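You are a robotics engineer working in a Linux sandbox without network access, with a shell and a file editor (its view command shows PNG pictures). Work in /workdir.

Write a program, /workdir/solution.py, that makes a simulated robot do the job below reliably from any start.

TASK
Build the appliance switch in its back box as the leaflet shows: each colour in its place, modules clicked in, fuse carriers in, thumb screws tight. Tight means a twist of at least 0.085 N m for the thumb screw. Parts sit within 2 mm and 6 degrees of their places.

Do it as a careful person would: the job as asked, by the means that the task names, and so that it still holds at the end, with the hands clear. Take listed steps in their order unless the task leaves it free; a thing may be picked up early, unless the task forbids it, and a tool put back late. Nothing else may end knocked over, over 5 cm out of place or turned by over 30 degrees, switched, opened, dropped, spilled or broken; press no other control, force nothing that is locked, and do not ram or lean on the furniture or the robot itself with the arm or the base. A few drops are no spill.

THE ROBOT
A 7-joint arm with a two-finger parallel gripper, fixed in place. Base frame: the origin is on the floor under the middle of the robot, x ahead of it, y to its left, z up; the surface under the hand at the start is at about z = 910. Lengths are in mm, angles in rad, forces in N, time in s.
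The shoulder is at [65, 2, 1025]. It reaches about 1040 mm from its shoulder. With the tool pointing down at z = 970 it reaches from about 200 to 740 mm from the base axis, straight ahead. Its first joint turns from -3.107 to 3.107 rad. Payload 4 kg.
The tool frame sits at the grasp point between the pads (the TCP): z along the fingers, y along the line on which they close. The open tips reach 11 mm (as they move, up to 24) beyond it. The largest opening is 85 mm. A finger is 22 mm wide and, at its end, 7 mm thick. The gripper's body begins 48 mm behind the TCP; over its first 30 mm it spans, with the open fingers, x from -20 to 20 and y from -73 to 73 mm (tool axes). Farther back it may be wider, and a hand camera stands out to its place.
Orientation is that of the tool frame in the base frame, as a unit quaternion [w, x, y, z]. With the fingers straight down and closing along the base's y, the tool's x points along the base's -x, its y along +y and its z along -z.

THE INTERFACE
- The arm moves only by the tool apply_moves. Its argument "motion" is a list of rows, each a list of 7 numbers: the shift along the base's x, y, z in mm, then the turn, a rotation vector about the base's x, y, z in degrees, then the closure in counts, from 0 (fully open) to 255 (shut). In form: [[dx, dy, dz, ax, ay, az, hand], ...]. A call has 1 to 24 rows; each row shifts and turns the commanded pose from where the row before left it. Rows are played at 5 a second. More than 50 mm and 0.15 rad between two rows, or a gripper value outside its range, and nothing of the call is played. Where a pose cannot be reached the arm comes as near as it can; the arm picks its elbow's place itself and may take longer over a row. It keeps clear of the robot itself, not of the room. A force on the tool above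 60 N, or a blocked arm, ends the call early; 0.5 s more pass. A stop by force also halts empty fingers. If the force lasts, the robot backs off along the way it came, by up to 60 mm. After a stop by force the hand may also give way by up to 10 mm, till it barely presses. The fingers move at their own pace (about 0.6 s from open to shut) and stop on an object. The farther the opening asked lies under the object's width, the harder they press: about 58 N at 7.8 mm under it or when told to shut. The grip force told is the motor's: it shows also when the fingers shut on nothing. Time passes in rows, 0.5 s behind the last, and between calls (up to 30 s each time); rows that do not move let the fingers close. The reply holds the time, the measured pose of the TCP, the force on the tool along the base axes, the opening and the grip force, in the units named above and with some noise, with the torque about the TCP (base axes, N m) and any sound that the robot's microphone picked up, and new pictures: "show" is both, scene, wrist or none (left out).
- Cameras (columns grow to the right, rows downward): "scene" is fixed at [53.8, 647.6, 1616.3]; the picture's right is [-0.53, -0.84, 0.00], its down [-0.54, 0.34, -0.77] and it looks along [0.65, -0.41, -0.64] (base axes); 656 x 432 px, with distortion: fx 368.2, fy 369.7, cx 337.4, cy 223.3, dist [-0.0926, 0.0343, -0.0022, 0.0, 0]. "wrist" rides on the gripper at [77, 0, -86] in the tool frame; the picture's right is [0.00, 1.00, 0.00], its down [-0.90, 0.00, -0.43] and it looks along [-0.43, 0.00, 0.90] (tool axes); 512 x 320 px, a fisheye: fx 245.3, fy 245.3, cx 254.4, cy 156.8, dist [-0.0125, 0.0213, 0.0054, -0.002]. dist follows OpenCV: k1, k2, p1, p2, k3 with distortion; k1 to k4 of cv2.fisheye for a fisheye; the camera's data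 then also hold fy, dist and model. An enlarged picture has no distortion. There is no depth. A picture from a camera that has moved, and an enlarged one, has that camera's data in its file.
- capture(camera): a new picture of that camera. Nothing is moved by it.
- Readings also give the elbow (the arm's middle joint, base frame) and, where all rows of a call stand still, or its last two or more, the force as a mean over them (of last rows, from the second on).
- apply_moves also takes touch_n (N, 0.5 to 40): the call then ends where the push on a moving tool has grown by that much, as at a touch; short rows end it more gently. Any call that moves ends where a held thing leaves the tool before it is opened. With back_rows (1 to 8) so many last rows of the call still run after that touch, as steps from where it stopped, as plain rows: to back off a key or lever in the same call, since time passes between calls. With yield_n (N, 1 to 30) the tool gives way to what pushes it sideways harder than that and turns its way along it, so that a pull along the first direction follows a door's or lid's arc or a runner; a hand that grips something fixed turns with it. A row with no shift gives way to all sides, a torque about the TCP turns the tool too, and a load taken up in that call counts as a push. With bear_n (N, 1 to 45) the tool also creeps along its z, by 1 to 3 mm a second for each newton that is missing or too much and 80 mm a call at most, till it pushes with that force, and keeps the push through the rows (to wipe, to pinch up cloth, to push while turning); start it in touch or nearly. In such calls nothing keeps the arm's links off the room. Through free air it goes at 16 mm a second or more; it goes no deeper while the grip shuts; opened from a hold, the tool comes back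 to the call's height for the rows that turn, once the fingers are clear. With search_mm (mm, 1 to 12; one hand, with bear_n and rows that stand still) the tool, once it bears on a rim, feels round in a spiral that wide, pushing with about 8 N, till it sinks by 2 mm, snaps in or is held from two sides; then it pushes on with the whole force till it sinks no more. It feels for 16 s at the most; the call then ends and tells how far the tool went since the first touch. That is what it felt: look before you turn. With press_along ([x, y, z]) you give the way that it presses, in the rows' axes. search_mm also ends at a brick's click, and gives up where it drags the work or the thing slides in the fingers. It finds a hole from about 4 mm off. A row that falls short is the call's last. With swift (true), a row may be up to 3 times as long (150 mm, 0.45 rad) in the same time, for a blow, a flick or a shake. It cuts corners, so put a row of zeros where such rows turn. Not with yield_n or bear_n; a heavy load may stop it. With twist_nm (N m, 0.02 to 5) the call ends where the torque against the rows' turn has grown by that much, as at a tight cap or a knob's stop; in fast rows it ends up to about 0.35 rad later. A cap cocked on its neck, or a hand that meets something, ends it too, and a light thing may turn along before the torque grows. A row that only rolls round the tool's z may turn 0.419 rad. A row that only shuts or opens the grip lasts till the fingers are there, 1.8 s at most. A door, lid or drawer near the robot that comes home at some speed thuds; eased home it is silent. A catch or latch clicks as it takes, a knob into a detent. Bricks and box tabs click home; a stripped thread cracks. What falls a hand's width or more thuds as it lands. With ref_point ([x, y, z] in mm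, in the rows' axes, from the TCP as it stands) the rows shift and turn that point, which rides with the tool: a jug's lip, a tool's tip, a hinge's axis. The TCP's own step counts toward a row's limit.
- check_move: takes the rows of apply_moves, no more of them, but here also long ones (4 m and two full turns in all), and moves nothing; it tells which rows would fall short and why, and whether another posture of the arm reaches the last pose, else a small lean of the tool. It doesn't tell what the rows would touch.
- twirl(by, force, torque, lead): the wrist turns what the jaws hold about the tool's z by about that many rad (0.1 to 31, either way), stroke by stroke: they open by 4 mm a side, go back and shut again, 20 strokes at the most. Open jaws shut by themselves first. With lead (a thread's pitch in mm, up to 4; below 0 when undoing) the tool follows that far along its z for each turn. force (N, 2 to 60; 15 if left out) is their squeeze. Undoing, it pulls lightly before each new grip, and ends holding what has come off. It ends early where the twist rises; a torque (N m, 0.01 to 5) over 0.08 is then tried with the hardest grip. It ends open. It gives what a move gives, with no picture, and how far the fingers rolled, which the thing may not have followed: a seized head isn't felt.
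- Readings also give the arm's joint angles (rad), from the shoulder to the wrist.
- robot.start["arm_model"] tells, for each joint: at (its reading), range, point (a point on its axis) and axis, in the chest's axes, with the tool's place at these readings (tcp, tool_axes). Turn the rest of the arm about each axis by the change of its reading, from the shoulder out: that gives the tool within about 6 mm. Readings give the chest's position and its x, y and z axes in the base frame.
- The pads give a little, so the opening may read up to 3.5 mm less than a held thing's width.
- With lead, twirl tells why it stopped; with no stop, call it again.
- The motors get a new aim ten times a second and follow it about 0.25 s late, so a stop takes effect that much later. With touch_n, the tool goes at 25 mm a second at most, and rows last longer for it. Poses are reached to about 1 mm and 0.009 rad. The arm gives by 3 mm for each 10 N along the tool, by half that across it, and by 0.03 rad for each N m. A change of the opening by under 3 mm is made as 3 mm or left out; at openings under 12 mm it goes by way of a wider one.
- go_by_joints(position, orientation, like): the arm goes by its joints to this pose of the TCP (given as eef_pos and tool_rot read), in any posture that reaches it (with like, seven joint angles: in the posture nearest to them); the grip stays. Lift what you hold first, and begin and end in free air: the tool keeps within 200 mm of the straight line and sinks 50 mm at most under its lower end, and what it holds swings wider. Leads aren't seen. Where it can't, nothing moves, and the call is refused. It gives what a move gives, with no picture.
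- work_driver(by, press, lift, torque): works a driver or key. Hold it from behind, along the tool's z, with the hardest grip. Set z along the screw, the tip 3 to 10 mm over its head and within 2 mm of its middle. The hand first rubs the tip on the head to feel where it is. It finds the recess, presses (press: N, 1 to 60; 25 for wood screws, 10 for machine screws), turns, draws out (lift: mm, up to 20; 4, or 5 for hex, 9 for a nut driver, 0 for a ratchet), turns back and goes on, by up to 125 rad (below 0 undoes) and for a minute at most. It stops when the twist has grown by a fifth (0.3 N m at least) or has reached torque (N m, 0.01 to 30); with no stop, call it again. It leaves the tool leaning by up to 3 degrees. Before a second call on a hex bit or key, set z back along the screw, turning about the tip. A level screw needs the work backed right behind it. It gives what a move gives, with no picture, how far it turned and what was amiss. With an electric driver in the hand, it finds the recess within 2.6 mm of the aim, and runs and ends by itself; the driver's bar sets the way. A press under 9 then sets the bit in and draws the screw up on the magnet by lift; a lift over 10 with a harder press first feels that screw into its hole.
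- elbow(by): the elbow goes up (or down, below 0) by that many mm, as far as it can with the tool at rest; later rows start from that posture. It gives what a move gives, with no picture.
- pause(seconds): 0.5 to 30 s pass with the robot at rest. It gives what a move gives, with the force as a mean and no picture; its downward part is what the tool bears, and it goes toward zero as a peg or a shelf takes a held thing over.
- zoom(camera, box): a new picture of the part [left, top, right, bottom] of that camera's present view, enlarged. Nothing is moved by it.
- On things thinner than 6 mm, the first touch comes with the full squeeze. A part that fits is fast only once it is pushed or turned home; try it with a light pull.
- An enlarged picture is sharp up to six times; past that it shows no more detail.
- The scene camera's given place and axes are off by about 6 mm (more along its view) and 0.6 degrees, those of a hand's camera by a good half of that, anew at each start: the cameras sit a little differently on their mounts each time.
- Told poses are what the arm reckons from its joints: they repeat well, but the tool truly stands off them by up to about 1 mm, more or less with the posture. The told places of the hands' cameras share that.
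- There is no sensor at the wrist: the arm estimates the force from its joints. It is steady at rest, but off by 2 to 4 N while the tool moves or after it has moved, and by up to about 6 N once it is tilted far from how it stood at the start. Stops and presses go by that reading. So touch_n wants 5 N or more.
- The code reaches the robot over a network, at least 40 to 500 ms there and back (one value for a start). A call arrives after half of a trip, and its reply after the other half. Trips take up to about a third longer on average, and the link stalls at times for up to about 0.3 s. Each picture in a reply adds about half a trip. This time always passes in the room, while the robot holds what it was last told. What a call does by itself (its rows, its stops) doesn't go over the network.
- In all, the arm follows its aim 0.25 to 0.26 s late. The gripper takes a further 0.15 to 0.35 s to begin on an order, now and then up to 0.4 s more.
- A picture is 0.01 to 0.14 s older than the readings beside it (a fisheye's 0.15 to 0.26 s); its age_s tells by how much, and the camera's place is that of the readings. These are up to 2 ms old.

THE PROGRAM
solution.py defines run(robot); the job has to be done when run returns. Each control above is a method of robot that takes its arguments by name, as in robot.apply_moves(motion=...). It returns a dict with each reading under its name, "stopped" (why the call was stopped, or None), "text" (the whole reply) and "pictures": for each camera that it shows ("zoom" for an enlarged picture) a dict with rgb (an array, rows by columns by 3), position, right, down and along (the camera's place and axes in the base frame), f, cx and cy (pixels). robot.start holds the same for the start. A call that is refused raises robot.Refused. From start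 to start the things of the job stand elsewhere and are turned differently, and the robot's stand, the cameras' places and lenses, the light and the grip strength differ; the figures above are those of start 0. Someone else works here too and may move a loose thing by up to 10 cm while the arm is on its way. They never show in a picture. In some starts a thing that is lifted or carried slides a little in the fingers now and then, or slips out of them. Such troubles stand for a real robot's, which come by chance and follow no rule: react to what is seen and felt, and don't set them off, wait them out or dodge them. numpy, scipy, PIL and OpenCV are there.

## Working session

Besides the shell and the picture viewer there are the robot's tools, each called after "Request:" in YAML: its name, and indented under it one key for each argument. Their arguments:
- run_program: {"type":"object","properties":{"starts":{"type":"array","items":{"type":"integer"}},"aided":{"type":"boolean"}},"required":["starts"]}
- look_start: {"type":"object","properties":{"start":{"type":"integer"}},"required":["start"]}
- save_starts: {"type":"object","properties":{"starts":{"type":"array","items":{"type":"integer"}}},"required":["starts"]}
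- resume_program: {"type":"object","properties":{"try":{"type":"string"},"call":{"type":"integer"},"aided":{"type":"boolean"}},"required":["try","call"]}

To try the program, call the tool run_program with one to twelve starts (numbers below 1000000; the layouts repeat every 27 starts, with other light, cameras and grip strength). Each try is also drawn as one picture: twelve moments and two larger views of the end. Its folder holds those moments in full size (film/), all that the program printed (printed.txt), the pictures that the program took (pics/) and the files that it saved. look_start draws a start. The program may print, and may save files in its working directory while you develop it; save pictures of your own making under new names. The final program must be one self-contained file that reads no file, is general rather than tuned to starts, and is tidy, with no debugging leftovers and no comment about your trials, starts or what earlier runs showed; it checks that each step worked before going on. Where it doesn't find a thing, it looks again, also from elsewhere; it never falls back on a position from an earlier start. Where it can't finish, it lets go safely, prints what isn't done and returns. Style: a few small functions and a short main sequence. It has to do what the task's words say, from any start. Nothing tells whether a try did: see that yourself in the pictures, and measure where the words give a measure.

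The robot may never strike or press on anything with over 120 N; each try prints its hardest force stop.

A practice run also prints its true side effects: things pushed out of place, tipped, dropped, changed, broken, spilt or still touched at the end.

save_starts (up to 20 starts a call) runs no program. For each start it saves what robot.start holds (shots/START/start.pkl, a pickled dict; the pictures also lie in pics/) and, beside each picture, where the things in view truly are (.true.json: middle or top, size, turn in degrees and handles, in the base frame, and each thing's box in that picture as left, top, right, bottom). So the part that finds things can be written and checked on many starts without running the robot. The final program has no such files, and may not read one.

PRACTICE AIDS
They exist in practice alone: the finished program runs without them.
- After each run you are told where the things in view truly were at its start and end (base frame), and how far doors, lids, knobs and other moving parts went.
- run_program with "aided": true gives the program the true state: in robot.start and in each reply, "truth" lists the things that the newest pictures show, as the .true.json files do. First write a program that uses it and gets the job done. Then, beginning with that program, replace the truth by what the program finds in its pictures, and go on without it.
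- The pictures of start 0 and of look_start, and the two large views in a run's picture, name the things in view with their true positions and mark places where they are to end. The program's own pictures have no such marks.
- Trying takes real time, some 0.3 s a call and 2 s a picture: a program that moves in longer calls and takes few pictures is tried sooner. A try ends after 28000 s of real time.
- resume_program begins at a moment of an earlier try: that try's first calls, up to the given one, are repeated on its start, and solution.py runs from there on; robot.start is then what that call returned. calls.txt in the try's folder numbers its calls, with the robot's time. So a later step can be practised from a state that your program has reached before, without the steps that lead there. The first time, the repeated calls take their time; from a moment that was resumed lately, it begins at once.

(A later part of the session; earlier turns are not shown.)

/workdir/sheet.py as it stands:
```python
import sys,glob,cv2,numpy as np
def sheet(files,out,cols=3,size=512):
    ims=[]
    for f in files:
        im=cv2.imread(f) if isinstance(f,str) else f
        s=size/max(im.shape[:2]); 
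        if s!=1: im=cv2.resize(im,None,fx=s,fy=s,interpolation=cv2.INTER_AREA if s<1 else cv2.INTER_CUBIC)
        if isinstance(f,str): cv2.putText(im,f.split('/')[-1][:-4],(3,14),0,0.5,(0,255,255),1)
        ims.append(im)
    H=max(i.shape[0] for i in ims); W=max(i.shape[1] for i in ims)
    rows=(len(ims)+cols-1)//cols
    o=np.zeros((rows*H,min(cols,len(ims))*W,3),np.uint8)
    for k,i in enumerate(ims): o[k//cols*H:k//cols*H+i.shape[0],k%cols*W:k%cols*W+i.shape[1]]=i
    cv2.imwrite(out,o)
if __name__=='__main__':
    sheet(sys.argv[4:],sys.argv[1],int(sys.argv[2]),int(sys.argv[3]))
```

```bash
cd /workdir && cat src/h_plan.py src/i_work.py src/j_main.py src/z_dev.py
```

```text
# ---------------------------------------------------------------- planning

def resting_places(cell, part, near, *rests):
    """Poses for the part, in its steady rests and these, at a few places that have room and are in easy reach."""
    things, shape, places = cell.things(part), part.kind.shape, []
    points = carry(cell.bench, [(x, y, 0) for x in range(-380, 341, 20) for y in range(-40, 201, 20)])
    merits = np.array([gap(shift(point)[None] @ cuboid((-1, 1), (-1, 1), (0, 40)), things, min(shape.radius + 35, 70))
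                       - max(abs(norm((point - SHOULDER)[:2]) - 450), 70) / 4 - norm(point - near) / 40
                       for point in points])
    rests += tuple(rest for rest, _ in part.kind.rests[:part.kind.steady])
    turns = [turn(Z, angle) @ rest for rest in rests for angle in range(0, 360, 30)]
    while len(places) < 5 * len(turns) and merits.max() > -40:
        spot = points[merits.argmax()]
        merits[norm(points - spot, axis=1) < 55] = -np.inf
        places += [T for T in (laid(shape, R, spot) for R in turns) if gap(T @ shape.cuboids, things) > 12]
    return places


def rides(screw, frame):
    """Whether the one is a screw that lies across the other, a grid frame."""
    return screw.kind is SCREWS and frame.kind is FRAMES and gap(raised(screw.cuboids, -7), frame.cuboids) < -1.5


def beneath(cell, part):
    return [frame for frame in cell.loose if rides(part, frame)]


def clearance(cell, part, tool, width):
    """How much room the hand has around the part, just clear of it, and on its way in."""
    tips, obstacles = tool @ fingers(width, width + 5), cell.obstacles(part, *beneath(cell, part))
    if lowest(tips) < cell.bench[2, 3] + 0.3:
        return 0
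    return min(gap(tips, obstacles[1:]), *(gap(body(T, NOTHING), obstacles) - 2 for T in (tool, backed(tool, HOVER))))


def way_out(cell, part, tool):
    """Rows that take the gripped part up, sliding it out first where something overhangs it; or None."""
    things, cuboids = cell.things(part, *beneath(cell, part)), grown(part.cuboids, -1.5)
    eaves = [grown(other.cuboids, 6) for other in cell.loose if other.kind is PLATES and other is not part]
    for obstacles, length, angle in product((np.vstack([things, *eaves]), things), (0, 20, 40, 60), range(0, 360, 45)):
        aside = length * turn(Z, angle)[:3, 0]
        moves = [shift(2 * Z + aside * k / 4) for k in range(1, 5)] + [shift(z * Z + aside) for z in (8, 14, 20, 30, 45)]
        if all(gap(M @ cuboids, obstacles) > min(length / 5, 0 if M[2, 3] < 10 else 4) for M in moves) and all(
                leeway(M @ tool) > 0 for M in moves):
            return [M @ tool for M in moves[0 if length else 4:]]


def effort(tools):
    """The cost of tool poses by their tilt and their reach."""
    spare = np.minimum.reduce([leeway(T) for T in (tools, backed(tools, HOVER), raised(tools, 45))])
    return np.where((spare > 0.02) & (tools[..., 2, 2] < -0.3), 2 + tools[..., 2, 2] + 3 * (0.25 - spare).clip(0), np.inf)


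def skewed(cell, part):
    """Grasps that are a little askew to the part, for where the arm cannot meet it squarely."""
    found = []
    for grasp, angle in product(part.kind.grasps, (-13, 13)):
        tool, tip = part.T @ grasp.T, tip_reach(grasp.width) - 5
        for axis in (tool[2, :3], X):
            T = backed(backed(tool, -tip) @ turn(axis, angle), tip)
            lift = max(0, cell.bench[2, 3] + 0.5 - lowest(T @ fingers(grasp.width + 2, grasp.width + 7)))
            if lift < 3:
                found.append(Grasp(inv(part.T) @ raised(T, lift), grasp.width + 2, grasp.cost + 2))
    return found


def equal_poses(part):
    """The poses that describe a part equally well: a screw is round, and its grasps take its y to point up."""
    if part.kind is not SCREWS:
        return [part.T]
    level = heading(part.T[2, 1::-1] * (1, -1))
    return [part.T @ turn(Z, level + spin) for spin in range(0, 360 if abs(part.T[2, 2]) > 0.8 else 1, 40)]


def plan(cell, part, seat=None):
    """The first hop of a part toward its seat, or else to a free place some way off; or None."""
    kind = part.kind
    seats = [] if seat is None else [raised(seat @ turn(Z, angle), kind.proud + 1) for angle in range(0, 360, kind.period)]
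    for awkward in (False, True):  # the second round allows skewed grasps, and laying it down as it lies
        places = [T for T in resting_places(cell, part, part.middle, *[pose(part.T[:3, :3])] * awkward)
                  if seats or norm((T - part.T)[:3, 3]) > 80]
        for part.T in equal_poses(part):
            hop = first_hop(cell, part, seats, places, kind.finals + kind.grasps + skewed(cell, part) * awkward)
            if hop:
                return hop


def first_hop(cell, part, seats, places, choices):
    """Finds the cheapest way through a graph whose nodes are poses and grasps. Gives its first grasp,
    the pose to put the part in, and whether that is the last."""
    poses = np.array([part.T, *seats, *places])
    costs = effort(poses[:, None] @ np.array([grasp.T for grasp in choices])) + [grasp.cost for grasp in choices]
    costs[1:len(seats) + 1, len(part.kind.finals):] = np.inf
    if beneath(cell, part):  # the frame is in the way of all but the shank
        costs[0, [grasp.width > 6 for grasp in choices]] = np.inf
    unchecked, n = np.ones(costs.shape, bool), len(poses)
    while n > 1:
        rows, columns = np.nonzero(np.isfinite(costs))
        graph = csr_matrix((costs[rows, columns], (rows, columns + n)), (n + len(choices),) * 2)
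        totals, before = csgraph.dijkstra(graph, False, 0, True)
        path = [1 + totals[1:len(seats) + 1 if seats else n].argmin()]
        if np.isinf(totals[path[0]]):
            break
        while path[0]:
            path.insert(0, before[path[0]])
        edges = [(min(pair), max(pair) - n) for pair in zip(path, path[1:])]
        if not any(unchecked[edge] for edge in edges):
            log('plan', part.kind.name, [(int(p), int(g), round(float(costs[p, g]), 1)) for p, g in edges], (~unchecked).sum())  # dev
            return choices[path[1] - n], poses[path[2]], len(path) == 3
        for p, g in filter(unchecked.__getitem__, edges):
            room = clearance(cell, part, poses[p] @ choices[g].T, choices[g].width)
            costs[p, g], unchecked[p, g] = costs[p, g] + 5 / room if room > 0.7 else np.inf, False
# ---------------------------------------------------------------- handling

def opening_for(cell, part, tool, width):
    """An opening that clears the part, as widely as the things around allow."""
    return width + np.clip(2 * clearance(cell, part, tool, width), 5, 13)


def approach(cell, part, grasp):
    """Hovers at the grasp and looks. Tells whether the part is still as it was taken to be."""
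    arm, before, kind = cell.arm, part.T, part.kind
    arm.asked = grasp.width + 13
    cell.travel(backed(part.T @ grasp.T, HOVER))
    observe(cell, arm.view(part.middle, kind.shape.radius + 35), part)
    if part not in cell.parts or part.kind is not kind:
        raise Trouble(f"the {kind.name} is not where it was")
    moved, turned = apart(before, part.T)
    return moved < 6 and turned < 12 and clearance(cell, part, part.T @ grasp.T, grasp.width) > 0.3


def take(cell, part, grasp):
    """Grips the part from the hover pose, and lifts it."""
    arm, tool = cell.arm, part.T @ grasp.T
    rows = way_out(cell, part, tool)
    if not rows:
        raise Trouble(f"something lies over the {part.kind.name}")
    arm.asked = opening_for(cell, part, tool, grasp.width)
    arm.slide(backed(tool, HOVER - 20), 10)
    left = arm.feel(tool, 7)
    log('take', part.kind.name, grasp.width, 'left', left, untwist(inv(tool) @ arm.T))  # dev
    if left < (9 if part.kind is SCREWS else 3):
        arm.grip(grasp.width - 9)
    if abs(arm.opening - grasp.width) > 3.5 or arm.asked > grasp.width:
        retreat(arm, grasp.width + 9)
        raise Trouble(f"the {part.kind.name} could not be gripped")
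    part.T = shift((inv(arm.T) @ tool)[:3, 3] * (1, 0, 1)) @ inv(grasp.T)
    cell.held, cell.grasp = part, grasp
    cell.parts.remove(part)
    arm.move(rows)
    check_grip(cell)


def check_grip(cell):
    if cell.held and cell.arm.opening < max(cell.grasp.width - 4.5, 1.5):
        name, cell.held = cell.held.kind.name, None
        raise Trouble(f"the {name} slipped out of the fingers")


def retreat(arm, opening):
    arm.grip(opening)
    arm.slide(backed(arm.aim, HOVER))


def release(cell, T):
    """Lets go of the held part, which comes to lie at T, and backs off."""
    part, cell.held = cell.held, None
    part.T = T
    cell.parts.append(part)
    retreat(cell.arm, opening_for(cell, part, cell.arm.T, cell.grasp.width))


def put_down(cell, T):
    arm, tool = cell.arm, T @ inv(cell.held.T)
    cell.travel(raised(tool, 30))
    left = arm.feel(raised(tool, -4))
    if left > 8:
        left = arm.feel(raised(tool, -4), 9)
    log('put down', cell.held.kind.name, left - 4, untwist(inv(cell.bench) @ T))  # dev
    check_grip(cell)
    release(cell, T)


def lay_down(cell):
    places = np.array(resting_places(cell, cell.held, cell.arm.T[:3, 3]))
    tools = places @ inv(cell.held.T)
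    for k in effort(tools).argsort():
        if clearance(cell, cell.held, tools[k], cell.grasp.width) > 2 and np.isfinite(effort(tools[k])):
            return put_down(cell, places[k])
    raise Trouble("there is no place to lay it down")


def line_up(cell, seat):
    """Holds the part over its seat, and fits it and its host to one picture. Gives the seat as it shows there."""
    arm, part, shape = cell.arm, cell.held, cell.held.kind.shape
    host = min((p for p in cell.parts if p.seated and p.kind.shape is part.kind.host),
               key=lambda p: norm(p.middle - seat[:3, 3]))
    cell.travel(raised(seat, part.kind.entry + 20) @ inv(part.T))
    check_grip(cell)
    held = arm.T @ part.T
    view = arm.view((carry(held, shape.middle) + raised(seat, part.kind.entry)[:3, 3]) / 2, shape.radius + 25)
    T, support = likeliest(
        refine([view], shape, backed(arm.T, -slid) @ part.T, (size, 0.2, size, 0.3, 1.5 * size, 0.3), axes=arm.T)
        for slid, size in ((0, 1), (4, 1.5), (0, 3), (9, 2)))
    log('in hand', carry(inv(arm.T) @ T, shape.middle) - carry(part.T, shape.middle), untwist(inv(arm.T) @ T @ inv(part.T))[3:], support)  # dev
    if support < 0.45:
        raise Trouble(f"the {part.kind.name} has turned in the fingers")
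    part.T, covers = inv(arm.T) @ T, np.vstack([cell.things(host)[1 + len(FIXTURES):], T @ shape.cuboids])
    T, support = refine([view], host.kind.shape, host.T, (0.8, 0.8, 0.4, 0.1, 0.1, 0.4), grown(covers, -0.3), cell.bench)
    log('host', untwist(inv(seat) @ T @ inv(host.T) @ seat), support)  # dev
    return T @ inv(host.T) @ seat if support > 0.3 else seat


def push_in(cell, tool):
    """Lowers the held part until the tool is at this pose, feeling for the hole. Tells whether it got there."""
    arm, kind, snapped = cell.arm, cell.held.kind, False

    def height():
        check_grip(cell)
        return arm.T[2, 3] - tool[2, 3]

    arm.slide(raised(tool, kind.entry + 12))
    arm.feel(raised(tool, -2))
    log('touch', height(), untwist(inv(tool) @ arm.T))  # dev
    if height() < kind.proud + 1 and not kind.push:
        return True
    if height() > 1.5:
        arm.bear(min(kind.push, 12) or 6, 5)
        log('bore', height())  # dev
    if height() > kind.entry - 2.5:
        arm.bear(10, 8, search_mm=4)
        log('searched', height(), untwist(inv(tool) @ arm.T))  # dev
    if kind.push and height() < kind.entry - 2.5:
        snapped = arm.bear(kind.push, 12)
        log('pushed', height(), untwist(inv(tool) @ arm.T), snapped)  # dev
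    for radius in (1.5, 2.5):
        if kind is SCREWS and kind.proud + 1 < height() < kind.entry - 2.5:  # through the plate, but on the box's lug
            arm.wiggle(6, radius)
            log('wiggled', height(), untwist(inv(tool) @ arm.T))  # dev
    arm.bear(2, 5)
    return snapped or height() < kind.proud + 1.6


def insert(cell, seat):
    """Puts the held part into its seat and lets go."""
    arm, part = cell.arm, cell.held
    lead = shift(-part.kind.push / 45 * unit((seat[:3, 3] - SHOULDER) * (1, 1, 0)))  # a hard push bends the arm outward
    for _ in range(3):
        if push_in(cell, lead @ line_up(cell, seat) @ inv(part.T)):
            log('off middle', carry(inv(seat), (arm.T @ part.T)[:3, 3]))  # dev
            part.seated = True
            return release(cell, seat)
        arm.slide(raised(arm.aim, 25), 10)
    raise Trouble(f"the {part.kind.name} does not go in")


def blocker(cell, part):
    """The nearest loose part that can be moved away from this one."""
    others = sorted(cell.loose, key=lambda other: gap(part.cuboids, other.cuboids, 90))
    for other in others:
        if other is not part and other.kind is not PLATES and gap(part.cuboids, other.cuboids, 90) < 90 and plan(cell, other):
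            return other
    raise Trouble(f"there is no way to take the {part.kind.name}")


def move_part(cell, part, seat=None):
    """Brings a part into its seat, or else to a free place, with as many new grips as that takes."""
    for _ in range(9):
        hop = plan(cell, part, seat)
        if not hop:
            move_part(cell, blocker(cell, part))
            continue
        grasp, T, last = hop
        if not approach(cell, part, grasp):
            continue
        riders = [p for p in cell.loose if rides(p, part)]
        if riders:
            move_part(cell, riders[0])
            continue
        take(cell, part, grasp)
        if last and seat is not None:
            return insert(cell, raised(T, -part.kind.proud - 1))
        put_down(cell, T)
        if last:
            return
    raise Trouble(f"the {part.kind.name} does not stay as it is put")


# ---------------------------------------------------------------- securing

def from_above(point, width):
    """The upright tool pose with the finger tips at the point and the wrist nearest to the middle of its range."""
    tools = [shift(point) @ turn(Z, angle) @ grasps(0 * Z, Y, width)[0].T for angle in range(0, 360, 15)]
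    return min(tools, key=lambda T: abs(joints_for(T)[6]))


def lose(cell, part, why):
    """Strikes off a part that is not as it should be, so that it is looked for anew."""
    cell.parts.remove(part)
    raise Trouble(f"the {part.kind.name} {why}")


def standing(cell, part, view):
    """How far a part that was put in stands above its seat, by a picture."""
    covers = grown(cell.things(part), -0.3)
    T, support = likeliest(refine([view], part.kind.shape, raised(part.T, z), (0.8, 0.8, 2, 1, 1, 0.6), covers) for z in (0, 5, 10, 15))
    log('stands', part.kind.name, untwist(inv(part.T) @ T), support)  # dev
    if support < 0.45:
        lose(cell, part, "is not in its place")
    return T[2, 3] - part.T[2, 3]


def press_home(cell, part):
    """Presses on the middle of the part's top with the shut fingers, and feels whether it is home."""
    arm, force = cell.arm, part.kind.push or 15
    tool = from_above(carry(part.T, part.kind.shape.corners[:, 2].max() * Z), 0)
    tool = min((pose(part.T[:3, :3], tool[:3, 3]) @ turn(Z, angle) @ turn(X, 180) for angle in range(0, 360, 90)),
               key=lambda T: apart(T, tool)[1])
    arm.asked = 0
    cell.travel(raised(tool, 35))
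    arm.feel(raised(tool, -4))
    for radius in (2, 3, 0):
        if arm.T[2, 3] > tool[2, 3] + 1:
            arm.bear(force, 10)
        proud = arm.T[2, 3] - tool[2, 3]
        log('pressed', proud)  # dev
        if proud < 1.8 or not radius:
            break
        arm.wiggle(5, radius)
    arm.slide(raised(arm.aim, HOVER))
    if not -3 < proud < 1.8:
        lose(cell, part, "is not home")


def tighten(cell, screw):
    """Turns a thumb screw that stands in its hole until it is tight at two tries in a row."""
    arm, tool, stops = cell.arm, from_above(carry(screw.T, 30 * Z), 14), 0
    arm.asked = 32
    cell.travel(backed(tool, 30))
    if arm.feel(tool, 7) < 2:
        arm.grip(8)
    log('screw gripped', arm.opening, untwist(inv(tool) @ arm.T))  # dev
    if abs(arm.opening - 14) > 3:
        retreat(arm, 32)
        lose(cell, screw, "does not stand in its hole")
    arm.wiggle(4, 1)
    arm.bear(2, 3)
    log('screw wiggled', untwist(inv(tool) @ arm.T))  # dev
    for _ in range(7):
        stopped = arm.read(arm.robot.twirl(by=12.5, force=15, torque=0.13, lead=0.8))
        stops, arm.asked = stops + 1 if stopped and "twist" in stopped else 0, arm.opening
        log('twirled', stops, untwist(inv(tool) @ arm.T))  # dev
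        if stops == 2:
            break
        if arm.T[2, 3] < tool[2, 3] - 3:
            arm.slide(raised(arm.aim, 3))
    arm.slide(raised(arm.aim, HOVER))
    arm.unwind()
    arm.straighten()
    if stops < 2:
        raise Trouble("the thumb screw does not get tight")


def secure(cell, part):
    """Sees to it that a part that was put in is home, and a screw tight."""
    if part.kind is SCREWS:
        tighten(cell, part)
    view = None if part.kind.proud else overview(cell)
    if not view or standing(cell, part, view) > 1.8:
        press_home(cell, part)
        view = overview(cell)
    cell.before = view
# ---------------------------------------------------------------- the job

ATTEMPTS = 10  # at each step


def get_clear(cell):
    """Lifts the hand, and lays down what it still holds."""
    cell.rise()
    with suppress(Trouble):
        check_grip(cell)
    if cell.held:
        lay_down(cell)
    cell.arm.straighten()


def recover(cell, attempt):
    """Gets the hand free, and looks for what is missing."""
    get_clear(cell)
    search_box(cell)
    cell.arm.asked = 85
    views = survey(cell, (45, 0, (-60, 0, 60)[attempt % 3]))
    if views:
        search_clutter(cell, views)


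def in_seat(part, seat):
    x, y, z = carry(inv(seat), part.T[:3, 3])
    return np.hypot(x, y) < 3 and abs(z) < part.kind.entry - 1 and part.T[2, 2] > 0.97


def choose(cell, kind, seat, attempt):
    """The part for a seat: the one that is in it already, else one of the nearest."""
    for part in cell.parts:
        if part.kind is kind and in_seat(part, seat):
            part.T, part.seated = seat, True
            return part
    parts = [part for part in cell.loose if part.kind is kind or part.kind is MODULES and kind.host is FRAME]
    if not parts:
        raise Trouble(f"no {kind.name} was found")
    parts.sort(key=lambda part: (part.kind is not kind, not part.sure, norm((part.T - seat)[:3, 3])))
    return parts[attempt // 2 % len(parts)]


def fit_part(cell, kind, seat):
    """Does one step of the leaflet, and tries again where something goes wrong."""
    for attempt in range(ATTEMPTS):
        try:
            if attempt:
                recover(cell, attempt)
            part = choose(cell, kind, seat, attempt)
            if not part.seated:
                move_part(cell, part, seat)
            return secure(cell, part)
        except Exception as trouble:
            log('TROUBLE', trouble, '' if isinstance(trouble, Trouble) else __import__('traceback').format_exc())  # dev
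            if attempt == ATTEMPTS - 1:
                raise Trouble(trouble) from trouble


def run(robot):
    cell, steps = Cell(robot), list(STEPS)
    try:
        find_bench(cell)
        place_leaflet(cell)
        survey(cell, thorough=True)
        cell.before = overview(cell)
        while steps:
            fit_part(cell, steps[0][0], cell.bench @ steps[0][1])
            steps.pop(0)
    except Trouble as trouble:
        print(f"Stopped, as {trouble}. Not fitted:", ", ".join(kind.name for kind, _ in steps))
    with suppress(Trouble):
        get_clear(cell)
import pickle, time
np.set_printoptions(precision=2, suppress=True, linewidth=220)
LOG = open('log.txt', 'w')
class Spy:
    n = 0; t = 0; truth = []
    def __init__(self, robot):
        self.robot, self.start, self.Refused = robot, robot.start, robot.Refused
        self.file = open('calls.pkl', 'wb'); self.keep('start', {}, robot.start)
    def keep(self, name, kw, r):
        Spy.t = r.get('t', Spy.t); Spy.truth = r.get('truth') or Spy.truth
        r = dict(r); r['pictures'] = {k: {a: b for a, b in p.items() if a != 'rgb'} for k, p in r.get('pictures', {}).items()}
        pickle.dump((Spy.n, name, kw, r), self.file); self.file.flush()
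    def __getattr__(self, name):
        def call(**kw):
            Spy.n += 1; Spy.last = name, {k: v for k, v in kw.items() if k not in ('motion', 'position', 'orientation', 'like')}, len(kw.get('motion', ''))
            dump()
            r = getattr(self.robot, name)(**kw); self.keep(name, kw, r); return r
        return call
def log(*a): print(f'[{Spy.n} {Spy.t:.0f}s]', *(round(float(x), 2) if isinstance(x, (float, np.floating)) else x for x in a), file=LOG, flush=True)
def note(a):
    r = a.reply; known = ('t:','eef_pos','tool_rot','wrist_force','moment','opening','grip_force','joint','elbow','chest','mean force','stopped in','truth')
    log('   .', getattr(Spy, 'last', ''), r['eef_pos'], 'F', r['wrist_force'], 'op', r['opening'], 'q3', r['joint angles'][2], ' | '.join(l for l in r['text'].split('\n') if not l.startswith(known))[:200] if Spy.n else '')
_run = run
def run(robot):
    _run(Spy(robot)); log('end, cpu', time.process_time())
def show(cell, p):
    s = f"{p.kind.name} {carry(inv(cell.bench), p.middle).round(1)} up {p.T[2,:3].round(1)} m {getattr(p,'match',0):.2f} s {getattr(p,'support',0):.2f} {getattr(p,'share','')}"
    T = [t for t in Spy.truth if p.kind.name.split()[-1] in t['name']]
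    if T:
        t = min(T, key=lambda t: norm(t['centre'] - p.middle)); s += f" | {t['name'][:6]} err {(p.middle - t['centre']).round(1)}"
    return s
STATES = open('states.pkl', 'wb')
def dump():
    c = globals().get('CELL'); f = lambda p: (p.kind.name, p.T, p.seated, p.sure)
    if c and Spy.last[0] == 'zoom':
        pickle.dump((Spy.n, dict(parts=[f(p) for p in c.parts], held=c.held and f(c.held), grasp=c.grasp and (c.grasp.T, c.grasp.width, c.grasp.cost), bench=c.bench, leaflet=c.leaflet,
                    camera=c.arm.camera, gains=c.arm.gains, T=c.arm.T, opening=c.arm.opening, asked=c.arm.asked, lens={k: (v if k != 'rgb' else v[..., :1] * 0) for k, v in c.arm.lens.items()} if Spy.n < 12 else None)), STATES); STATES.flush()
```

```bash
cd /workdir && cat dev.py inj.py shw.py; ls; ls runs | tail -30; ls /tmp/*.py
```

```text
import pickle,sys,json,glob,time,os
sys.path.insert(0,'/workdir')
def _load():
    for f in sorted(glob.glob('/workdir/src/[a-y]_*.py')):
        exec(compile(open(f).read(),f,'exec'),globals())
_load()
from sheet import sheet
np.set_printoptions(precision=2,suppress=True,linewidth=200)
def start(s): return pickle.load(open(f'/workdir/shots/{s}/start.pkl','rb'))
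def truth(s):
    out=[]
    for f in sorted(glob.glob(f'/workdir/shots/{s}/pics/*.true.json')):
        j=json.load(open(f))
        for t in (j if isinstance(j,list) else j['things']):
            if not any(t['name']==o['name'] and t['centre']==o['centre'] for o in out): out.append(t)
    return out
def true_bench(s):
    p=[t for t in truth(s) if t['name']=='face plate'][0]
    return shift(*p['centre'][:2],910)@turn(Z,p['yaw'])@shift(-285.5,35.5,0)
def tpose(t):
    n=t['name']; c=np.array(t['centre']); R=turn(Z,t['yaw'])
    if 'module' in n: sh=FUSE if 'fuse' in n else SWITCH; R=R@turn(Y,-t['tilt'])
    elif 'screw' in n: sh=SCREW; R=R@turn(X,t['tilt'])
    else: sh={'grid frame':FRAME,'fuse carrier':CARRIER,'face plate':PLATE}[n]
    return sh,shift(c)@R@shift(-sh.middle)
def loadpic(f):
    f=f[:-4] if f.endswith('.png') else f
    d=json.load(open(f+'.json')); d['rgb']=cv2.imread(f+'.png')[:,:,::-1].copy(); return d
def pinhole(p):
    p=dict(p); K=np.array([[p['f'],0,p['cx']],[0,p['fy'],p['cy']],[0,0,1]]); K2=K.copy(); K2[1,1]=p['f']
    if p['model']=='radial': p['rgb']=cv2.undistort(p['rgb'],K,np.array(p['dist'],float),None,K2)
    else:
        K2[0,0]=K2[1,1]=p['f']=200; p['rgb']=cv2.fisheye.undistortImage(p['rgb'],K,np.array(p['dist'],float),None,K2)
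    return p
def bgr(view): return np.clip(view.rgb*255,0,255).astype(np.uint8)[:,:,::-1].copy()
def draw(im,view,shape,T,col=(0,255,0)):
    s=im.shape[1]/view.size[0]
    for u in (view.project(carry(T,shape.outline(carry(inv(T),view.eye))[0]))+.5)*s-.5:
        if abs(u).max()<4000: cv2.circle(im,(int(u[0]*16),int(u[1]*16)),6,col,-1,cv2.LINE_AA,4)
    return im
def wire(im,view,cuboids,col=(0,255,255)):
    s=im.shape[1]/view.size[0]; C=np.array(list(product((-1,1),repeat=3)))
    for B in cuboids:
        P=carry(B,C)
        for i in range(8):
            for j in range(i):
                if abs(C[i]-C[j]).sum()==2:
                    Q=P[i]+(P[j]-P[i])*np.linspace(0,1,20)[:,None]; Q=Q[(Q-view.eye)@view.T[:3,2]>15]
                    if len(Q)>1: cv2.line(im,*[tuple((view.project(q)*s).clip(-3e4,3e4).astype(int).tolist()) for q in (Q[0],Q[-1])],col,1,cv2.LINE_AA)
    return im
def log(*a): pass
def note(a): pass
def calls(run):
    run=glob.glob(f'/workdir/runs/{run}')[0]; out=[]; f=open(run+'/calls.pkl','rb')
    while True:
        try: out.append(pickle.load(f))
        except Exception: break
    return out
class Fake:
    """Kinematic stand-in."""
    class Refused(Exception): pass
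    def __init__(s,k):
        s.start=start(k); s.T=pose(Rotation.from_quat(np.roll(s.start['tool_rot'],-1)).as_matrix(),s.start['eef_pos']); s.o=85; s.t=0; s.cam=inv(s.T)@camera_pose(s.start['pictures']['wrist'])
    def reply(s): return dict(stopped=None,text='',t=s.t,eef_pos=s.T[:3,3].copy(),tool_rot=np.roll(Rotation.from_matrix(s.T[:3,:3]).as_quat(),1),opening=s.o,wrist_force=[0,0,0],**{'joint angles':joints_for(s.T)})
    def apply_moves(s,motion,**k):
        for r in motion:
            assert norm(r[:3])<=50 and norm(r[3:6])<=8.59,r
            s.T=pose((turn(r[3:6])@s.T)[:3,:3],s.T[:3,3]+r[:3]); s.o=(255-r[6])/3; s.t+=.2
        s.t+=.7; return s.reply()
    def go_by_joints(s,position,orientation,like): s.T=pose(Rotation.from_quat(np.roll(orientation,-1)).as_matrix(),position); return s.reply()
    def zoom(s,camera,box):
        C=s.T@s.cam; return dict(pictures=dict(zoom=dict(rgb=np.zeros((64,64,3),np.uint8),position=C[:3,3],right=C[:3,0],down=C[:3,1],along=C[:3,2],f=50,cx=32,cy=32)))
def tool(r): return pose(Rotation.from_quat(np.roll(r['tool_rot'],-1)).as_matrix(),r['eef_pos'])
def views(run,mount=SAME,only=None):
    """[View with .n .truth .tool] of a run"""
    C=calls(run); fs=sorted(glob.glob(f'/workdir/runs/{run}/pics/*zoom.png')); out=[]; k=0
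    w=wood_colour(np.float32(loadpic(glob.glob(f'/workdir/runs/{run}/pics/000_wrist.png')[0])['rgb']/255)); gains=WOOD*w[1]/w
    cam=inv(tool(C[0][3]))@camera_pose(C[0][3]['pictures']['wrist'])@mount
    for n,name,kw,r in C:
        if 'eef_pos' in r: T,o=tool(r),round(r['opening'])
        if name=='zoom':
            if only is None or only(k,n):
                v=View(loadpic(fs[k]),T@cam,T@np.vstack([fingers(o-1,o+2),PALM[:2]]),gains); v.n,v.truth,v.tool,v.o=n,r.get('truth'),T,o; out.append(v)
            k+=1
    return out
def show(cell,p): return f"{p.kind.name} {carry(inv(cell.bench), p.middle).round(1)} m {getattr(p,'match',0):.2f} s {getattr(p,'support',0):.2f}"
KINDS={k.name:k for k in [k for k,_ in STEPS]+[MODULES,BOXES]}
_st={}
def states(run):
    if run not in _st:
        f=open(f'/workdir/runs/{run}/states.pkl','rb'); out={}
        while True:
            try: n,d=pickle.load(f); out[n]=d
            except Exception: break
        _st[run]=out
    return _st[run]
def restore(run,n):
    """(cell, view) as they stood at zoom call n (before the picture was used)"""
    S=states(run); d=S[n]; fs=sorted(glob.glob(f'/workdir/runs/{run}/pics/*zoom.png')); k=sorted(S).index(n)
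    c=Cell.__new__(Cell); a=c.arm=Arm.__new__(Arm); P=lambda t: Part(KINDS[t[0]],*t[1:])
    c.parts=[P(t) for t in d['parts']]; c.held=d['held'] and P(d['held']); c.grasp=d['grasp'] and Grasp(*d['grasp']); c.bench,c.leaflet=d['bench'],d['leaflet']
    for key in ('camera','gains','T','opening','asked'): setattr(a,key,d[key])
    o=round(a.opening); v=View(loadpic(fs[k]),a.T@a.camera,a.T@np.vstack([fingers(o-1,o+2),PALM[:2]]),a.gains); a.view=lambda *x:v
    return c,v
def overlay(c,v,scale=1,text=''):
    im=cv2.resize(bgr(v),None,fx=scale,fy=scale)
    for p in c.parts+([Part(c.held.kind,c.arm.T@c.held.T)] if c.held else []):
        if (p.middle-v.eye)@v.T[:3,2]>40 and abs(v.project(p.middle)-256).max()<400:
            pts=carry(p.T,p.kind.shape.outline(carry(inv(p.T),v.eye))[0]); pts=pts[v.sees(pts,grown(c.things(p),-.3))]
            for u in (v.project(pts)+.5)*scale-.5: cv2.circle(im,(int(u[0]*16),int(u[1]*16)),8,(255,255,0) if p.seated else (0,255,0),-1,cv2.LINE_AA,4)
    cv2.putText(im,str(text),(3,16),0,.55,(0,255,255),1); return im
class Injector:
    """dev: lets the held part fall during some carries to the box"""
    def __init__(s, robot):
        s.robot, s.start, s.Refused = robot, robot.start, robot.Refused
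        s.rng = np.random.default_rng(int(robot.start['pictures']['wrist']['rgb'].sum()) % 9999); s.done = set()
    def __getattr__(s, name): return getattr(s.robot, name)
    def apply_moves(s, motion, **kw):
        c = CELL; step = sum(p.seated for p in c.parts) - 1
        if c.held and not kw and step in INJECT and step not in s.done:
            P = carry(inv(c.bench), carry(c.arm.aim @ c.held.T, c.held.kind.shape.middle) + np.cumsum(np.array(motion)[:, :3], 0))
            ok = np.nonzero((abs(P[:, :2]) < 105).all(1) & (P[:, 2] > 75))[0]
            if len(ok):
                k = int(s.rng.choice(ok[:4])); s.done.add(step); h = motion[0][6]
                log('INJECT', c.held.kind.name, P[k])
                s.robot.apply_moves(motion=motion[:k + 1])
                r = s.robot.apply_moves(motion=[[0] * 6 + [max(0, h - 50)]] * 4 + [[0] * 6 + [h]] * 4)
                return dict(r, stopped='the held thing left the tool')
        return s.robot.apply_moves(motion=motion, **kw)
_run0 = run
def run(robot): _run0(Injector(robot))
_fit_part = fit_part
def fit_part(cell, kind, seat):
    if sum(p.seated for p in cell.parts) - 1 >= LAST: raise Trouble('test over')
    _fit_part(cell, kind, seat)
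"""shw.py run:n[:after] ... -> v/a.png with overlays"""
from dev import *
args=[a for a in sys.argv[1:] if ':' in a]; opt=[int(a) for a in sys.argv[1:] if ':' not in a]+[4,380][len(sys.argv)-1-len(args):]
ims=[]
for a in args:
    R,ns=a.split(':'); R=R.replace('_','_start')
    for n in ns.split(','):
        raw=n.endswith('r'); n=int(n.rstrip('r')); c,v=restore(R,n)
        im=bgr(v) if raw else overlay(c,v,1); f=f'/tmp/{a.split(":")[0]}_{n}{"r"*raw}.png'; cv2.imwrite(f,im); ims.append(f)
sheet(ims,'v/a.png',*opt[:2])
build.py
dev.py
dims.py
ed.py
exp1.py
inj.py
kin.py
lib0.py
lib1.py
log.txt
m1.pkl
m1.py
m2.pkl
m2.py
m3.pkl
m3.py
m4.py
meas.py
old
oracle.py
p1.py
p2.py
pics
runs
rx
sheet.py
shots
shw.py
solution.py
src
start0
v
vis.py
015_start11
015_start2
015_start3
015_start4
015_start6
015_start7
015_start8
015_start9
016_start2
017_start0
017_start10
017_start3
017_start4
017_start6
017_start7
018_start1
018_start2
018_start5
018_start8
019_start0
019_start1
019_start11
019_start12
019_start13
019_start2
019_start4
019_start5
019_start6
019_start7
019_start9
/tmp/a.py
/tmp/c.py
/tmp/chk.py
/tmp/d1.py
/tmp/e1.py
/tmp/e2.py
/tmp/e3.py
/tmp/e4.py
/tmp/e5.py
/tmp/e6.py
/tmp/e7.py
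/tmp/e8.py
/tmp/e9.py
/tmp/ed.py
/tmp/extra.py
/tmp/l1.py
/tmp/l2.py
/tmp/odd.py
/tmp/p1.py
/tmp/p2.py
/tmp/r.py
/tmp/rect.py
/tmp/s1.py
/tmp/s2.py
/tmp/s3.py
/tmp/stat.py
/tmp/t.py
/tmp/t1.py
/tmp/t10.py
/tmp/t2.py
/tmp/t3.py
/tmp/t4.py
/tmp/t5.py
/tmp/t6.py
/tmp/t7.py
/tmp/t8.py
/tmp/t9.py
```

```bash
cd /workdir && cat /tmp/t2.py; echo ------; cat /tmp/t9.py; echo ------; cat /tmp/t10.py; echo -----; cat oracle.py; cat ed.py rx build.py
```

```text
from dev import *
import dev
G=dev.__dict__
OUT=[]
def lg(*a):
    if a[0].strip() in('gone','new'): OUT.append(a[0].strip()+' '+a[1])
G['log']=lg
for R in sys.argv[1:]:
  S=states(R); t0=time.time(); k=0
  for n in sorted(S):
    d=S[n]
    if d['held'] or n<22: continue
    c,v=restore(R,n); OUT.clear(); k+=1
    observe(c,v)
    if OUT and n>50: print(R,n,*OUT,sep=' | ')
  print(R,k,(time.time()-t0)/k)
------
from dev import *
import dev,re
G=dev.__dict__
def feats(v,p,covers):
    grid,f=v.ground(p.middle,32,0.9,covers); rays=(grid-v.eye).reshape(-1,3)@p.T[:3,:3]
    m=np.float32(SCREW.cast(carry(inv(p.T),v.eye),rays)[0].reshape(grid.shape[:2])!=NONE)
    ring=cv2.dilate(m,np.ones((11,11)))-cv2.dilate(m,np.ones((5,5))); core=m; seen=f[...,-3]
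    w=lambda k,l:(k*f[...,l]).sum()/((k*seen).sum()+1e-3)
    return w(core,METAL),w(ring,METAL),w(core,DARK),(m*seen).sum()/m.sum()
out=[]
for R in sys.argv[1:]:
    S=states(R); C={n:r for n,_,_,r in calls(R)}
    for n in sorted(S):
        if S[n]['held'] or n<16 or not S[n]['parts']: continue
        if n>70 and not any(t[0]=='thumb screw' and not t[2] for t in S[n]['parts']): continue
        if n>70 and n%3: continue
        c,v=restore(R,n)
        for p in c.parts: p.support=-1
        observe(c,v)
        for p in c.loose:
            if p.kind is SCREWS and p.support>=0:
                u=v.project(p.middle); k=v.f/norm(p.middle-v.eye)*50
                out.append((R,n,carry(inv(c.bench),p.middle),norm(p.middle-v.eye),p.match,p.support,*feats(v,p,covers_for(c,p)),cv2.resize(cv2.getRectSubPix(bgr(v),(int(k),int(k)),tuple(map(float,u))),(64,64),interpolation=cv2.INTER_AREA)))
pickle.dump(out,open(f'/tmp/sc_{sys.argv[1]}.pkl','wb')); print(len(out))
------
from dev import *
D=sum((pickle.load(open(f,'rb')) for f in glob.glob('/tmp/sc_*.pkl')),[])
D.sort(key=lambda d:d[6]-d[7]); T=[]
for d in D[:120]:
    t=np.vstack([d[-1],np.zeros((22,64,3),np.uint8)]); f=lambda x:f'{int(100*x)}'
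    cv2.putText(t,f'{f(d[6])} {f(d[7])} {f(d[9])}',(0,73),0,.33,(0,255,255),1); cv2.putText(t,f'{f(d[4])} {f(d[5])} {d[3]:.0f}',(0,84),0,.33,(255,255,255),1); T.append(t)
while len(T)%24: T.append(0*T[0])
cv2.imwrite('v/a.png',np.vstack([np.hstack(T[i:i+24]) for i in range(0,len(T),24)])); print(len(D))
-----
"""Kinematic run of the whole job with perfect perception: tests planning and routing."""
from dev import *
import dev, random
G=dev.__dict__
def setup(s,seed=None):
    cell=Cell(Fake(s)); cell.bench=B=true_bench(s); cell.parts=[Part(BOXES,B,True)]
    cell.leaflet=shift(-45,240,0)@LEAFLET_LEAN@cuboid((-222,222),(-6,40),(0,312))
    src=s if seed is None else seed%14
    M=B@inv(true_bench(src))
    for t in truth(src):
        k=[k for k,_ in STEPS if k.name in t['name']]
        if not k: continue
        sh,T=tpose(t); k=k[0]; T=M@T
        low=carry(T,sh.corners)[:,2].min()-910
        T=shift(0,0,(22 if k is PLATES else low if k is SCREWS and low>2 else 0)-low)@T
        if seed is not None and k.host in (FRAME,FUSE): T=shift(carry(T,sh.middle))@turn(Z,random.Random(seed+len(cell.parts)).uniform(0,360))@shift(-carry(T,sh.middle))@T
        cell.parts.append(Part(k,T,False,True))
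    r=random.Random(seed or s)
    while True:
        T=laid(SCREW,turn(Z,r.uniform(0,360))@turn(X,90),carry(B,(r.uniform(60,370),r.uniform(-130,230),0)))
        if gap(T@SCREW.cuboids,cell.things())>3: break
    cell.parts.append(Part(SCREWS,T,False,True))
    for p in cell.loose:
        if gap(p.cuboids,(B@cell.leaflet)[None])<3: cell.leaflet=shift(0,60,0)@cell.leaflet
    cell.arm.robot.T=home(B[:3,3]); cell.arm.read(cell.arm.robot.reply())
    return cell
def grip(self,o):
    self.asked=min(max(o,0),85); self.play([self.aim]); w=getattr(self,'width',0); self.opening=max(self.opening,w)
_read=Arm.read
def read(self,r):
    x=_read(self,r); c=G.get('CELL')
    if c and c.held: self.opening=max(self.opening,c.grasp.width)
    return x
Arm.read=read; Arm.grip=grip
_take=take
def take2(cell,part,grasp):
    cell.arm.width=grasp.width; HOPS.append(part.kind.name[:3]); _take(cell,part,grasp); cell.arm.width=0
G['take']=take2; G['observe']=lambda *a:None; G['refine']=lambda v,s,T,*a,**k:(T,.8)
Fake.twirl=lambda s,**k:dict(s.reply(),stopped='twist')
Arm.view=lambda *a:True
G['search_box']=G['search_clutter']=lambda *a:None; G['ATTEMPTS']=3
_tighten=tighten
def tighten2(cell,screw):
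    cell.arm.width=14; _tighten(cell,screw); cell.arm.width=0
G['tighten']=tighten2
_feel=Arm.feel
def feel(self,goal,force=6): return _feel(self,raised(goal,4) if self.asked==0 else goal,force)
Arm.feel=feel
HOPS=[]; OUT=[]
def log(*a):
    if a[0]=='TROUBLE': OUT.append(str(a[1])+str(a[2])[-300:])
G['log']=log
_route=Cell.route
def job(s,seed=None):
    cell=setup(s,seed); HOPS.clear(); t0=time.time(); bad=[]
    for kind,seat in STEPS:
        OUT.clear(); seat=cell.bench@seat
        try: fit_part(cell,kind,seat)
        except Trouble as e:
            p=min((p for p in cell.loose if p.kind is kind),key=lambda p:norm(p.middle-seat[:3,3]),default=None)
            bad.append(f"FAIL {kind.name} {carry(inv(cell.bench),p.middle).round()[:2] if p else ''} r{norm((p.middle-SHOULDER)[:2]) if p else 0:.0f} {set(OUT)}")
            if cell.held: cell.held=None
            if p: cell.parts.remove(p)
            cell.parts.append(Part(kind,seat,True)); continue
        if OUT: bad.append(f"{kind.name} {len(OUT)} {set(OUT)}")
    print(s,seed,'hops',len(HOPS),'sim',round(cell.arm.robot.t),'cpu',round(time.time()-t0),*bad,sep=' ',flush=True)
if __name__=='__main__':
    for a in sys.argv[1:]:
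        job(*map(int,a.split(',')))
def sub(f,a,b,n=1):
    p='/workdir/src/'+f; s=open(p).read()
    assert s.count(a)>=1,(f,a)
    assert n!=1 or s.count(a)==1,(f,'multi',a)
    open(p,'w').write(s.replace(a,b))
def cut(f,a,b,new):
    """replace from the start of a up to (not including) b; b None = end"""
    p='/workdir/src/'+f; s=open(p).read(); i=s.index(a); j=s.index(b,i+1) if b else len(s)
    open(p,'w').write(s[:i]+new+s[j:])
#!/bin/bash
# rx script args : run a /tmp script from /workdir
f=$1; shift; cd /workdir; python3 -c "import sys; sys.argv=['']+sys.argv[1:]; exec(open('$f').read())" "$@"
import sys,glob
mode=sys.argv[1] if len(sys.argv)>1 else 'dev'
files=sorted(glob.glob('/workdir/src/[a-y]_*.py'))
s=''.join(open(f).read().rstrip()+'\n\n\n' for f in files)
if mode=='final': s='\n'.join(l for l in s.split('\n') if not l.endswith('# dev')).rstrip()+'\n'
else: s+=(open(sys.argv[2]).read() if len(sys.argv)>2 else '')+'\n'+open('/workdir/src/z_dev.py').read()
compile(s,'solution.py','exec'); open('/workdir/solution.py','w').write(s); print(mode,len(s.split('\n')),'lines')
```

```bash
cd /workdir && grep -n "screw" runs/019_start12/log.txt | grep -v "\]    \." | grep -v "seen" | head -20; grep -v "\]    \." runs/019_start12/log.txt | awk -F'[][ ]' '$2>=380' | grep -v "  seen" | head -70 | cut -c1-200
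```

```text
26:[19 43s]   new thumb screw [105.   86.7   7.1] up [ 0.  1. -0.] m 0.49 s 0.45  | thumb  err [ 13.6 251.1   0.8]
74:[31 78s]   new thumb screw [353.9  72.7   7.1] up [-0.  1. -0.] m 0.51 s 0.54  | thumb  err [0.3 2.2 0.8]
609:[421 960s] plan thumb screw [(0, 15, 3.0), (19, 15, 2.2), (19, 0, 1.6), (7, 0, 2.6)] 183
614:[425 968s] take thumb screw 14 left 0.55 [-0.08 -0.31  0.45  0.24  0.1   0.21]
619:[429 977s] put down thumb screw 0.15 [142.5   40.05   7.07  69.36  69.16  69.16]
622:[431 980s] plan thumb screw [(0, 0, 1.6), (7, 0, 2.6)] 17
628:[436 992s] take thumb screw 14 left 1.08 [ 0.32  0.35  0.98  0.   -0.13  0.02]
643:[447 1016s] screw gripped 13.9 [-0.29 -0.03  0.33  0.13 -0.1  -0.17]
646:[449 1022s] screw wiggled [-0.31  0.07  0.33  0.13 -0.1  -0.17]
667:[464 1237s] plan thumb screw [(0, 9, 1.5), (50, 9, 1.2), (50, 0, 1.5), (14, 0, 2.6)] 234
672:[468 1247s] take thumb screw 14 left 0.51 [0.34 0.06 0.37 0.1  0.1  0.08]
677:[472 1259s] put down thumb screw -0.19 [-144.82  -11.29    7.07   80.88  -46.85  -46.85]
680:[474 1262s] plan thumb screw [(0, 0, 1.5), (14, 0, 2.6)] 32
686:[479 1274s] take thumb screw 14 left 0.41 [-0.06 -0.31  0.25 -0.21  0.06  0.13]
706:[493 1316s] screw gripped 13.9 [-0.03  0.35  0.73  0.34  0.11  0.23]
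709:[495 1322s] screw wiggled [0.27 0.25 4.63 0.34 0.46 0.23]
730:[508 1366s] TROUBLE the thumb screw does not get tight 
735:[512 1372s] screw gripped 8.0 [ 0.17 -0.05 -0.27  0.23 -0.11  0.11]
738:[514 1375s] TROUBLE the thumb screw does not stand in its hole 
741:[517 1378s] rummage thumb screw 0.0 [ 1.94 23.21 66.92]
[383 885s] put down fuse module -0.16 [-240.     20.     22.     -0.     -0.   -120.16]
[385 888s] plan fuse module [(0, 1, 1.2), (1, 1, 2.3)] 4
[389 895s] take fuse module 32 left 0.69 [-0.59 -0.13  0.34  0.16  0.18  0.1 ]
[394 908s] in hand [-0.47  0.14  0.41] [-0.    0.03  0.02] 0.82
[394 908s] host [-0.06  0.71  0.13 -0.   -0.01  0.01] 0.86
[396 912s] touch 10.41 [ -0.13  -0.26 -10.41   0.24  -0.05   0.19]
[397 914s] bore 6.61
[398 917s] pushed -0.99 [-0.22 -1.26  0.99  1.13 -0.46  0.19] True
[399 919s] off middle [-0.45  1.59 -0.76]
[403 926s] stands fuse module [-0.87  2.03  0.99  0.61  0.61  0.13] 0.58
[403 926s] plan face plate [(0, 2, 3.0), (1, 2, 6.0)] 4
[407 935s] take face plate 33.4 left 0.64 [-0.29  0.09  0.57 -0.11  0.06 -0.05]
[411 942s] in hand [-0.08  0.02 -0.13] [ 0.1   0.09 -0.08] 0.75
[411 942s] host [ 0.01 -0.1  -0.08  0.06  0.01 -0.02] 0.67
[413 946s] touch 10.92 [  0.43  -0.25 -10.92  -0.02   0.03  -0.16]
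[413 946s] off middle [-0.16  0.31 10.82]
[418 956s] pressed -0.83
[421 960s] plan thumb screw [(0, 15, 3.0), (19, 15, 2.2), (19, 0, 1.6), (7, 0, 2.6)] 183
[425 968s] take thumb screw 14 left 0.55 [-0.08 -0.31  0.45  0.24  0.1   0.21]
[429 977s] put down thumb screw 0.15 [142.5   40.05   7.07  69.36  69.16  69.16]
[431 980s] plan thumb screw [(0, 0, 1.6), (7, 0, 2.6)] 17
[436 992s] take thumb screw 14 left 1.08 [ 0.32  0.35  0.98  0.   -0.13  0.02]
[440 1001s] in hand [-0.02  0.12 -0.24] [ 0.02  0.56 -0.02] 0.72
[440 1001s] host [ 0.93  0.71 -0.32  0.04  0.04 -0.07] 0.85
[442 1005s] touch 4.87 [-3.55 -0.37 -3.34 -0.02 -0.19  0.31]
[442 1005s] off middle [0.65 0.47 4.62]
[447 1016s] screw gripped 13.9 [-0.29 -0.03  0.33  0.13 -0.1  -0.17]
[449 1022s] screw wiggled [-0.31  0.07  0.33  0.13 -0.1  -0.17]
[450 1073s] twirled 0 [  0.04  -0.46   2.03  -0.46   0.83 176.11]
[451 1131s] twirled 0 [  0.     0.05   3.23   0.02  -0.17 172.63]
[453 1192s] twirled 0 [  0.27  -0.19   3.13  -0.31  -0.21 168.98]
[455 1214s] twirled 1 [ 0.22  0.01  0.53 -0.07 -0.36 11.45]
[456 1226s] twirled 2 [ 0.22  0.01  0.53 -0.07 -0.36 12.94]
[461 1234s] pressed -0.23
[464 1237s] plan thumb screw [(0, 9, 1.5), (50, 9, 1.2), (50, 0, 1.5), (14, 0, 2.6)] 234
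[468 1247s] take thumb screw 14 left 0.51 [0.34 0.06 0.37 0.1  0.1  0.08]
[472 1259s] put down thumb screw -0.19 [-144.82  -11.29    7.07   80.88  -46.85  -46.85]
[474 1262s] plan thumb screw [(0, 0, 1.5), (14, 0, 2.6)] 32
[479 1274s] take thumb screw 14 left 0.41 [-0.06 -0.31  0.25 -0.21  0.06  0.13]
[483 1283s] in hand [ 0.23  0.01 -0.04] [ 0.03  0.5  -0.03] 0.81
[483 1283s] host [-0.41 -0.23  0.24  0.02  0.03 -0.05] 0.68
[485 1286s] touch 15.31 [-11.05   0.75 -10.6   -0.1   -0.38  -0.16]
[486 1288s] bore 15.21
[487 1304s] searched 4.01 [-1.94  2.93 -3.75  3.59  0.45  1.09]
[488 1305s] off middle [0.13 1.16 4.52]
[493 1316s] screw gripped 13.9 [-0.03  0.35  0.73  0.34  0.11  0.23]
[495 1322s] screw wiggled [0.27 0.25 4.63 0.34 0.46 0.23]
[496 1344s] twirled 0 [ 0.27 -0.25  8.83 -0.23  0.   19.92]
[498 1348s] twirled 0 [ 0.47 -0.45  6.03 -0.23  0.   19.92]
[500 1351s] twirled 0 [ 0.27 -0.35  3.03 -0.23  0.   19.92]
[502 1355s] twirled 0 [ 0.17 -0.25 -0.17 -0.23  0.   19.92]
[503 1357s] twirled 0 [ 0.17 -0.25 -0.17 -0.23  0.   19.92]
[504 1360s] twirled 0 [ 0.17 -0.25 -0.17 -0.23  0.   19.92]
[505 1362s] twirled 0 [ 0.17 -0.25 -0.17 -0.23  0.   19.92]
[508 1366s] TROUBLE the thumb screw does not get tight 
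[512 1372s] screw gripped 8.0 [ 0.17 -0.05 -0.27  0.23 -0.11  0.11]
[514 1375s] TROUBLE the thumb screw does not stand in its hole 
[517 1378s] rummage thumb screw 0.0 [ 1.94 23.21 66.92]
[539 1414s] rummage thumb screw 1.0 [278.2  143.48   7.24]
[543 1423s] rummaged []
[543 1423s] TROUBLE no thumb screw was found 
[547 1436s] rummage thumb screw 0.0 [40.5  21.58 61.18]
[569 1472s] rummage thumb screw 1.0 [-267.58   -1.14    7.12]
[573 1480s] rummaged []
[573 1480s] TROUBLE no thumb screw was found 
[576 1489s] rummage thumb screw 0.0 [-18.34  21.95  60.47]
[598 1523s] rummage thumb screw 1.0 [-164.46   21.21    6.33]
[602 1531s] rummaged []
[602 1531s] TROUBLE no thumb screw was found 
[605 1538s] rummage thumb screw 0.05 [-58.77   1.65  85.89]
```

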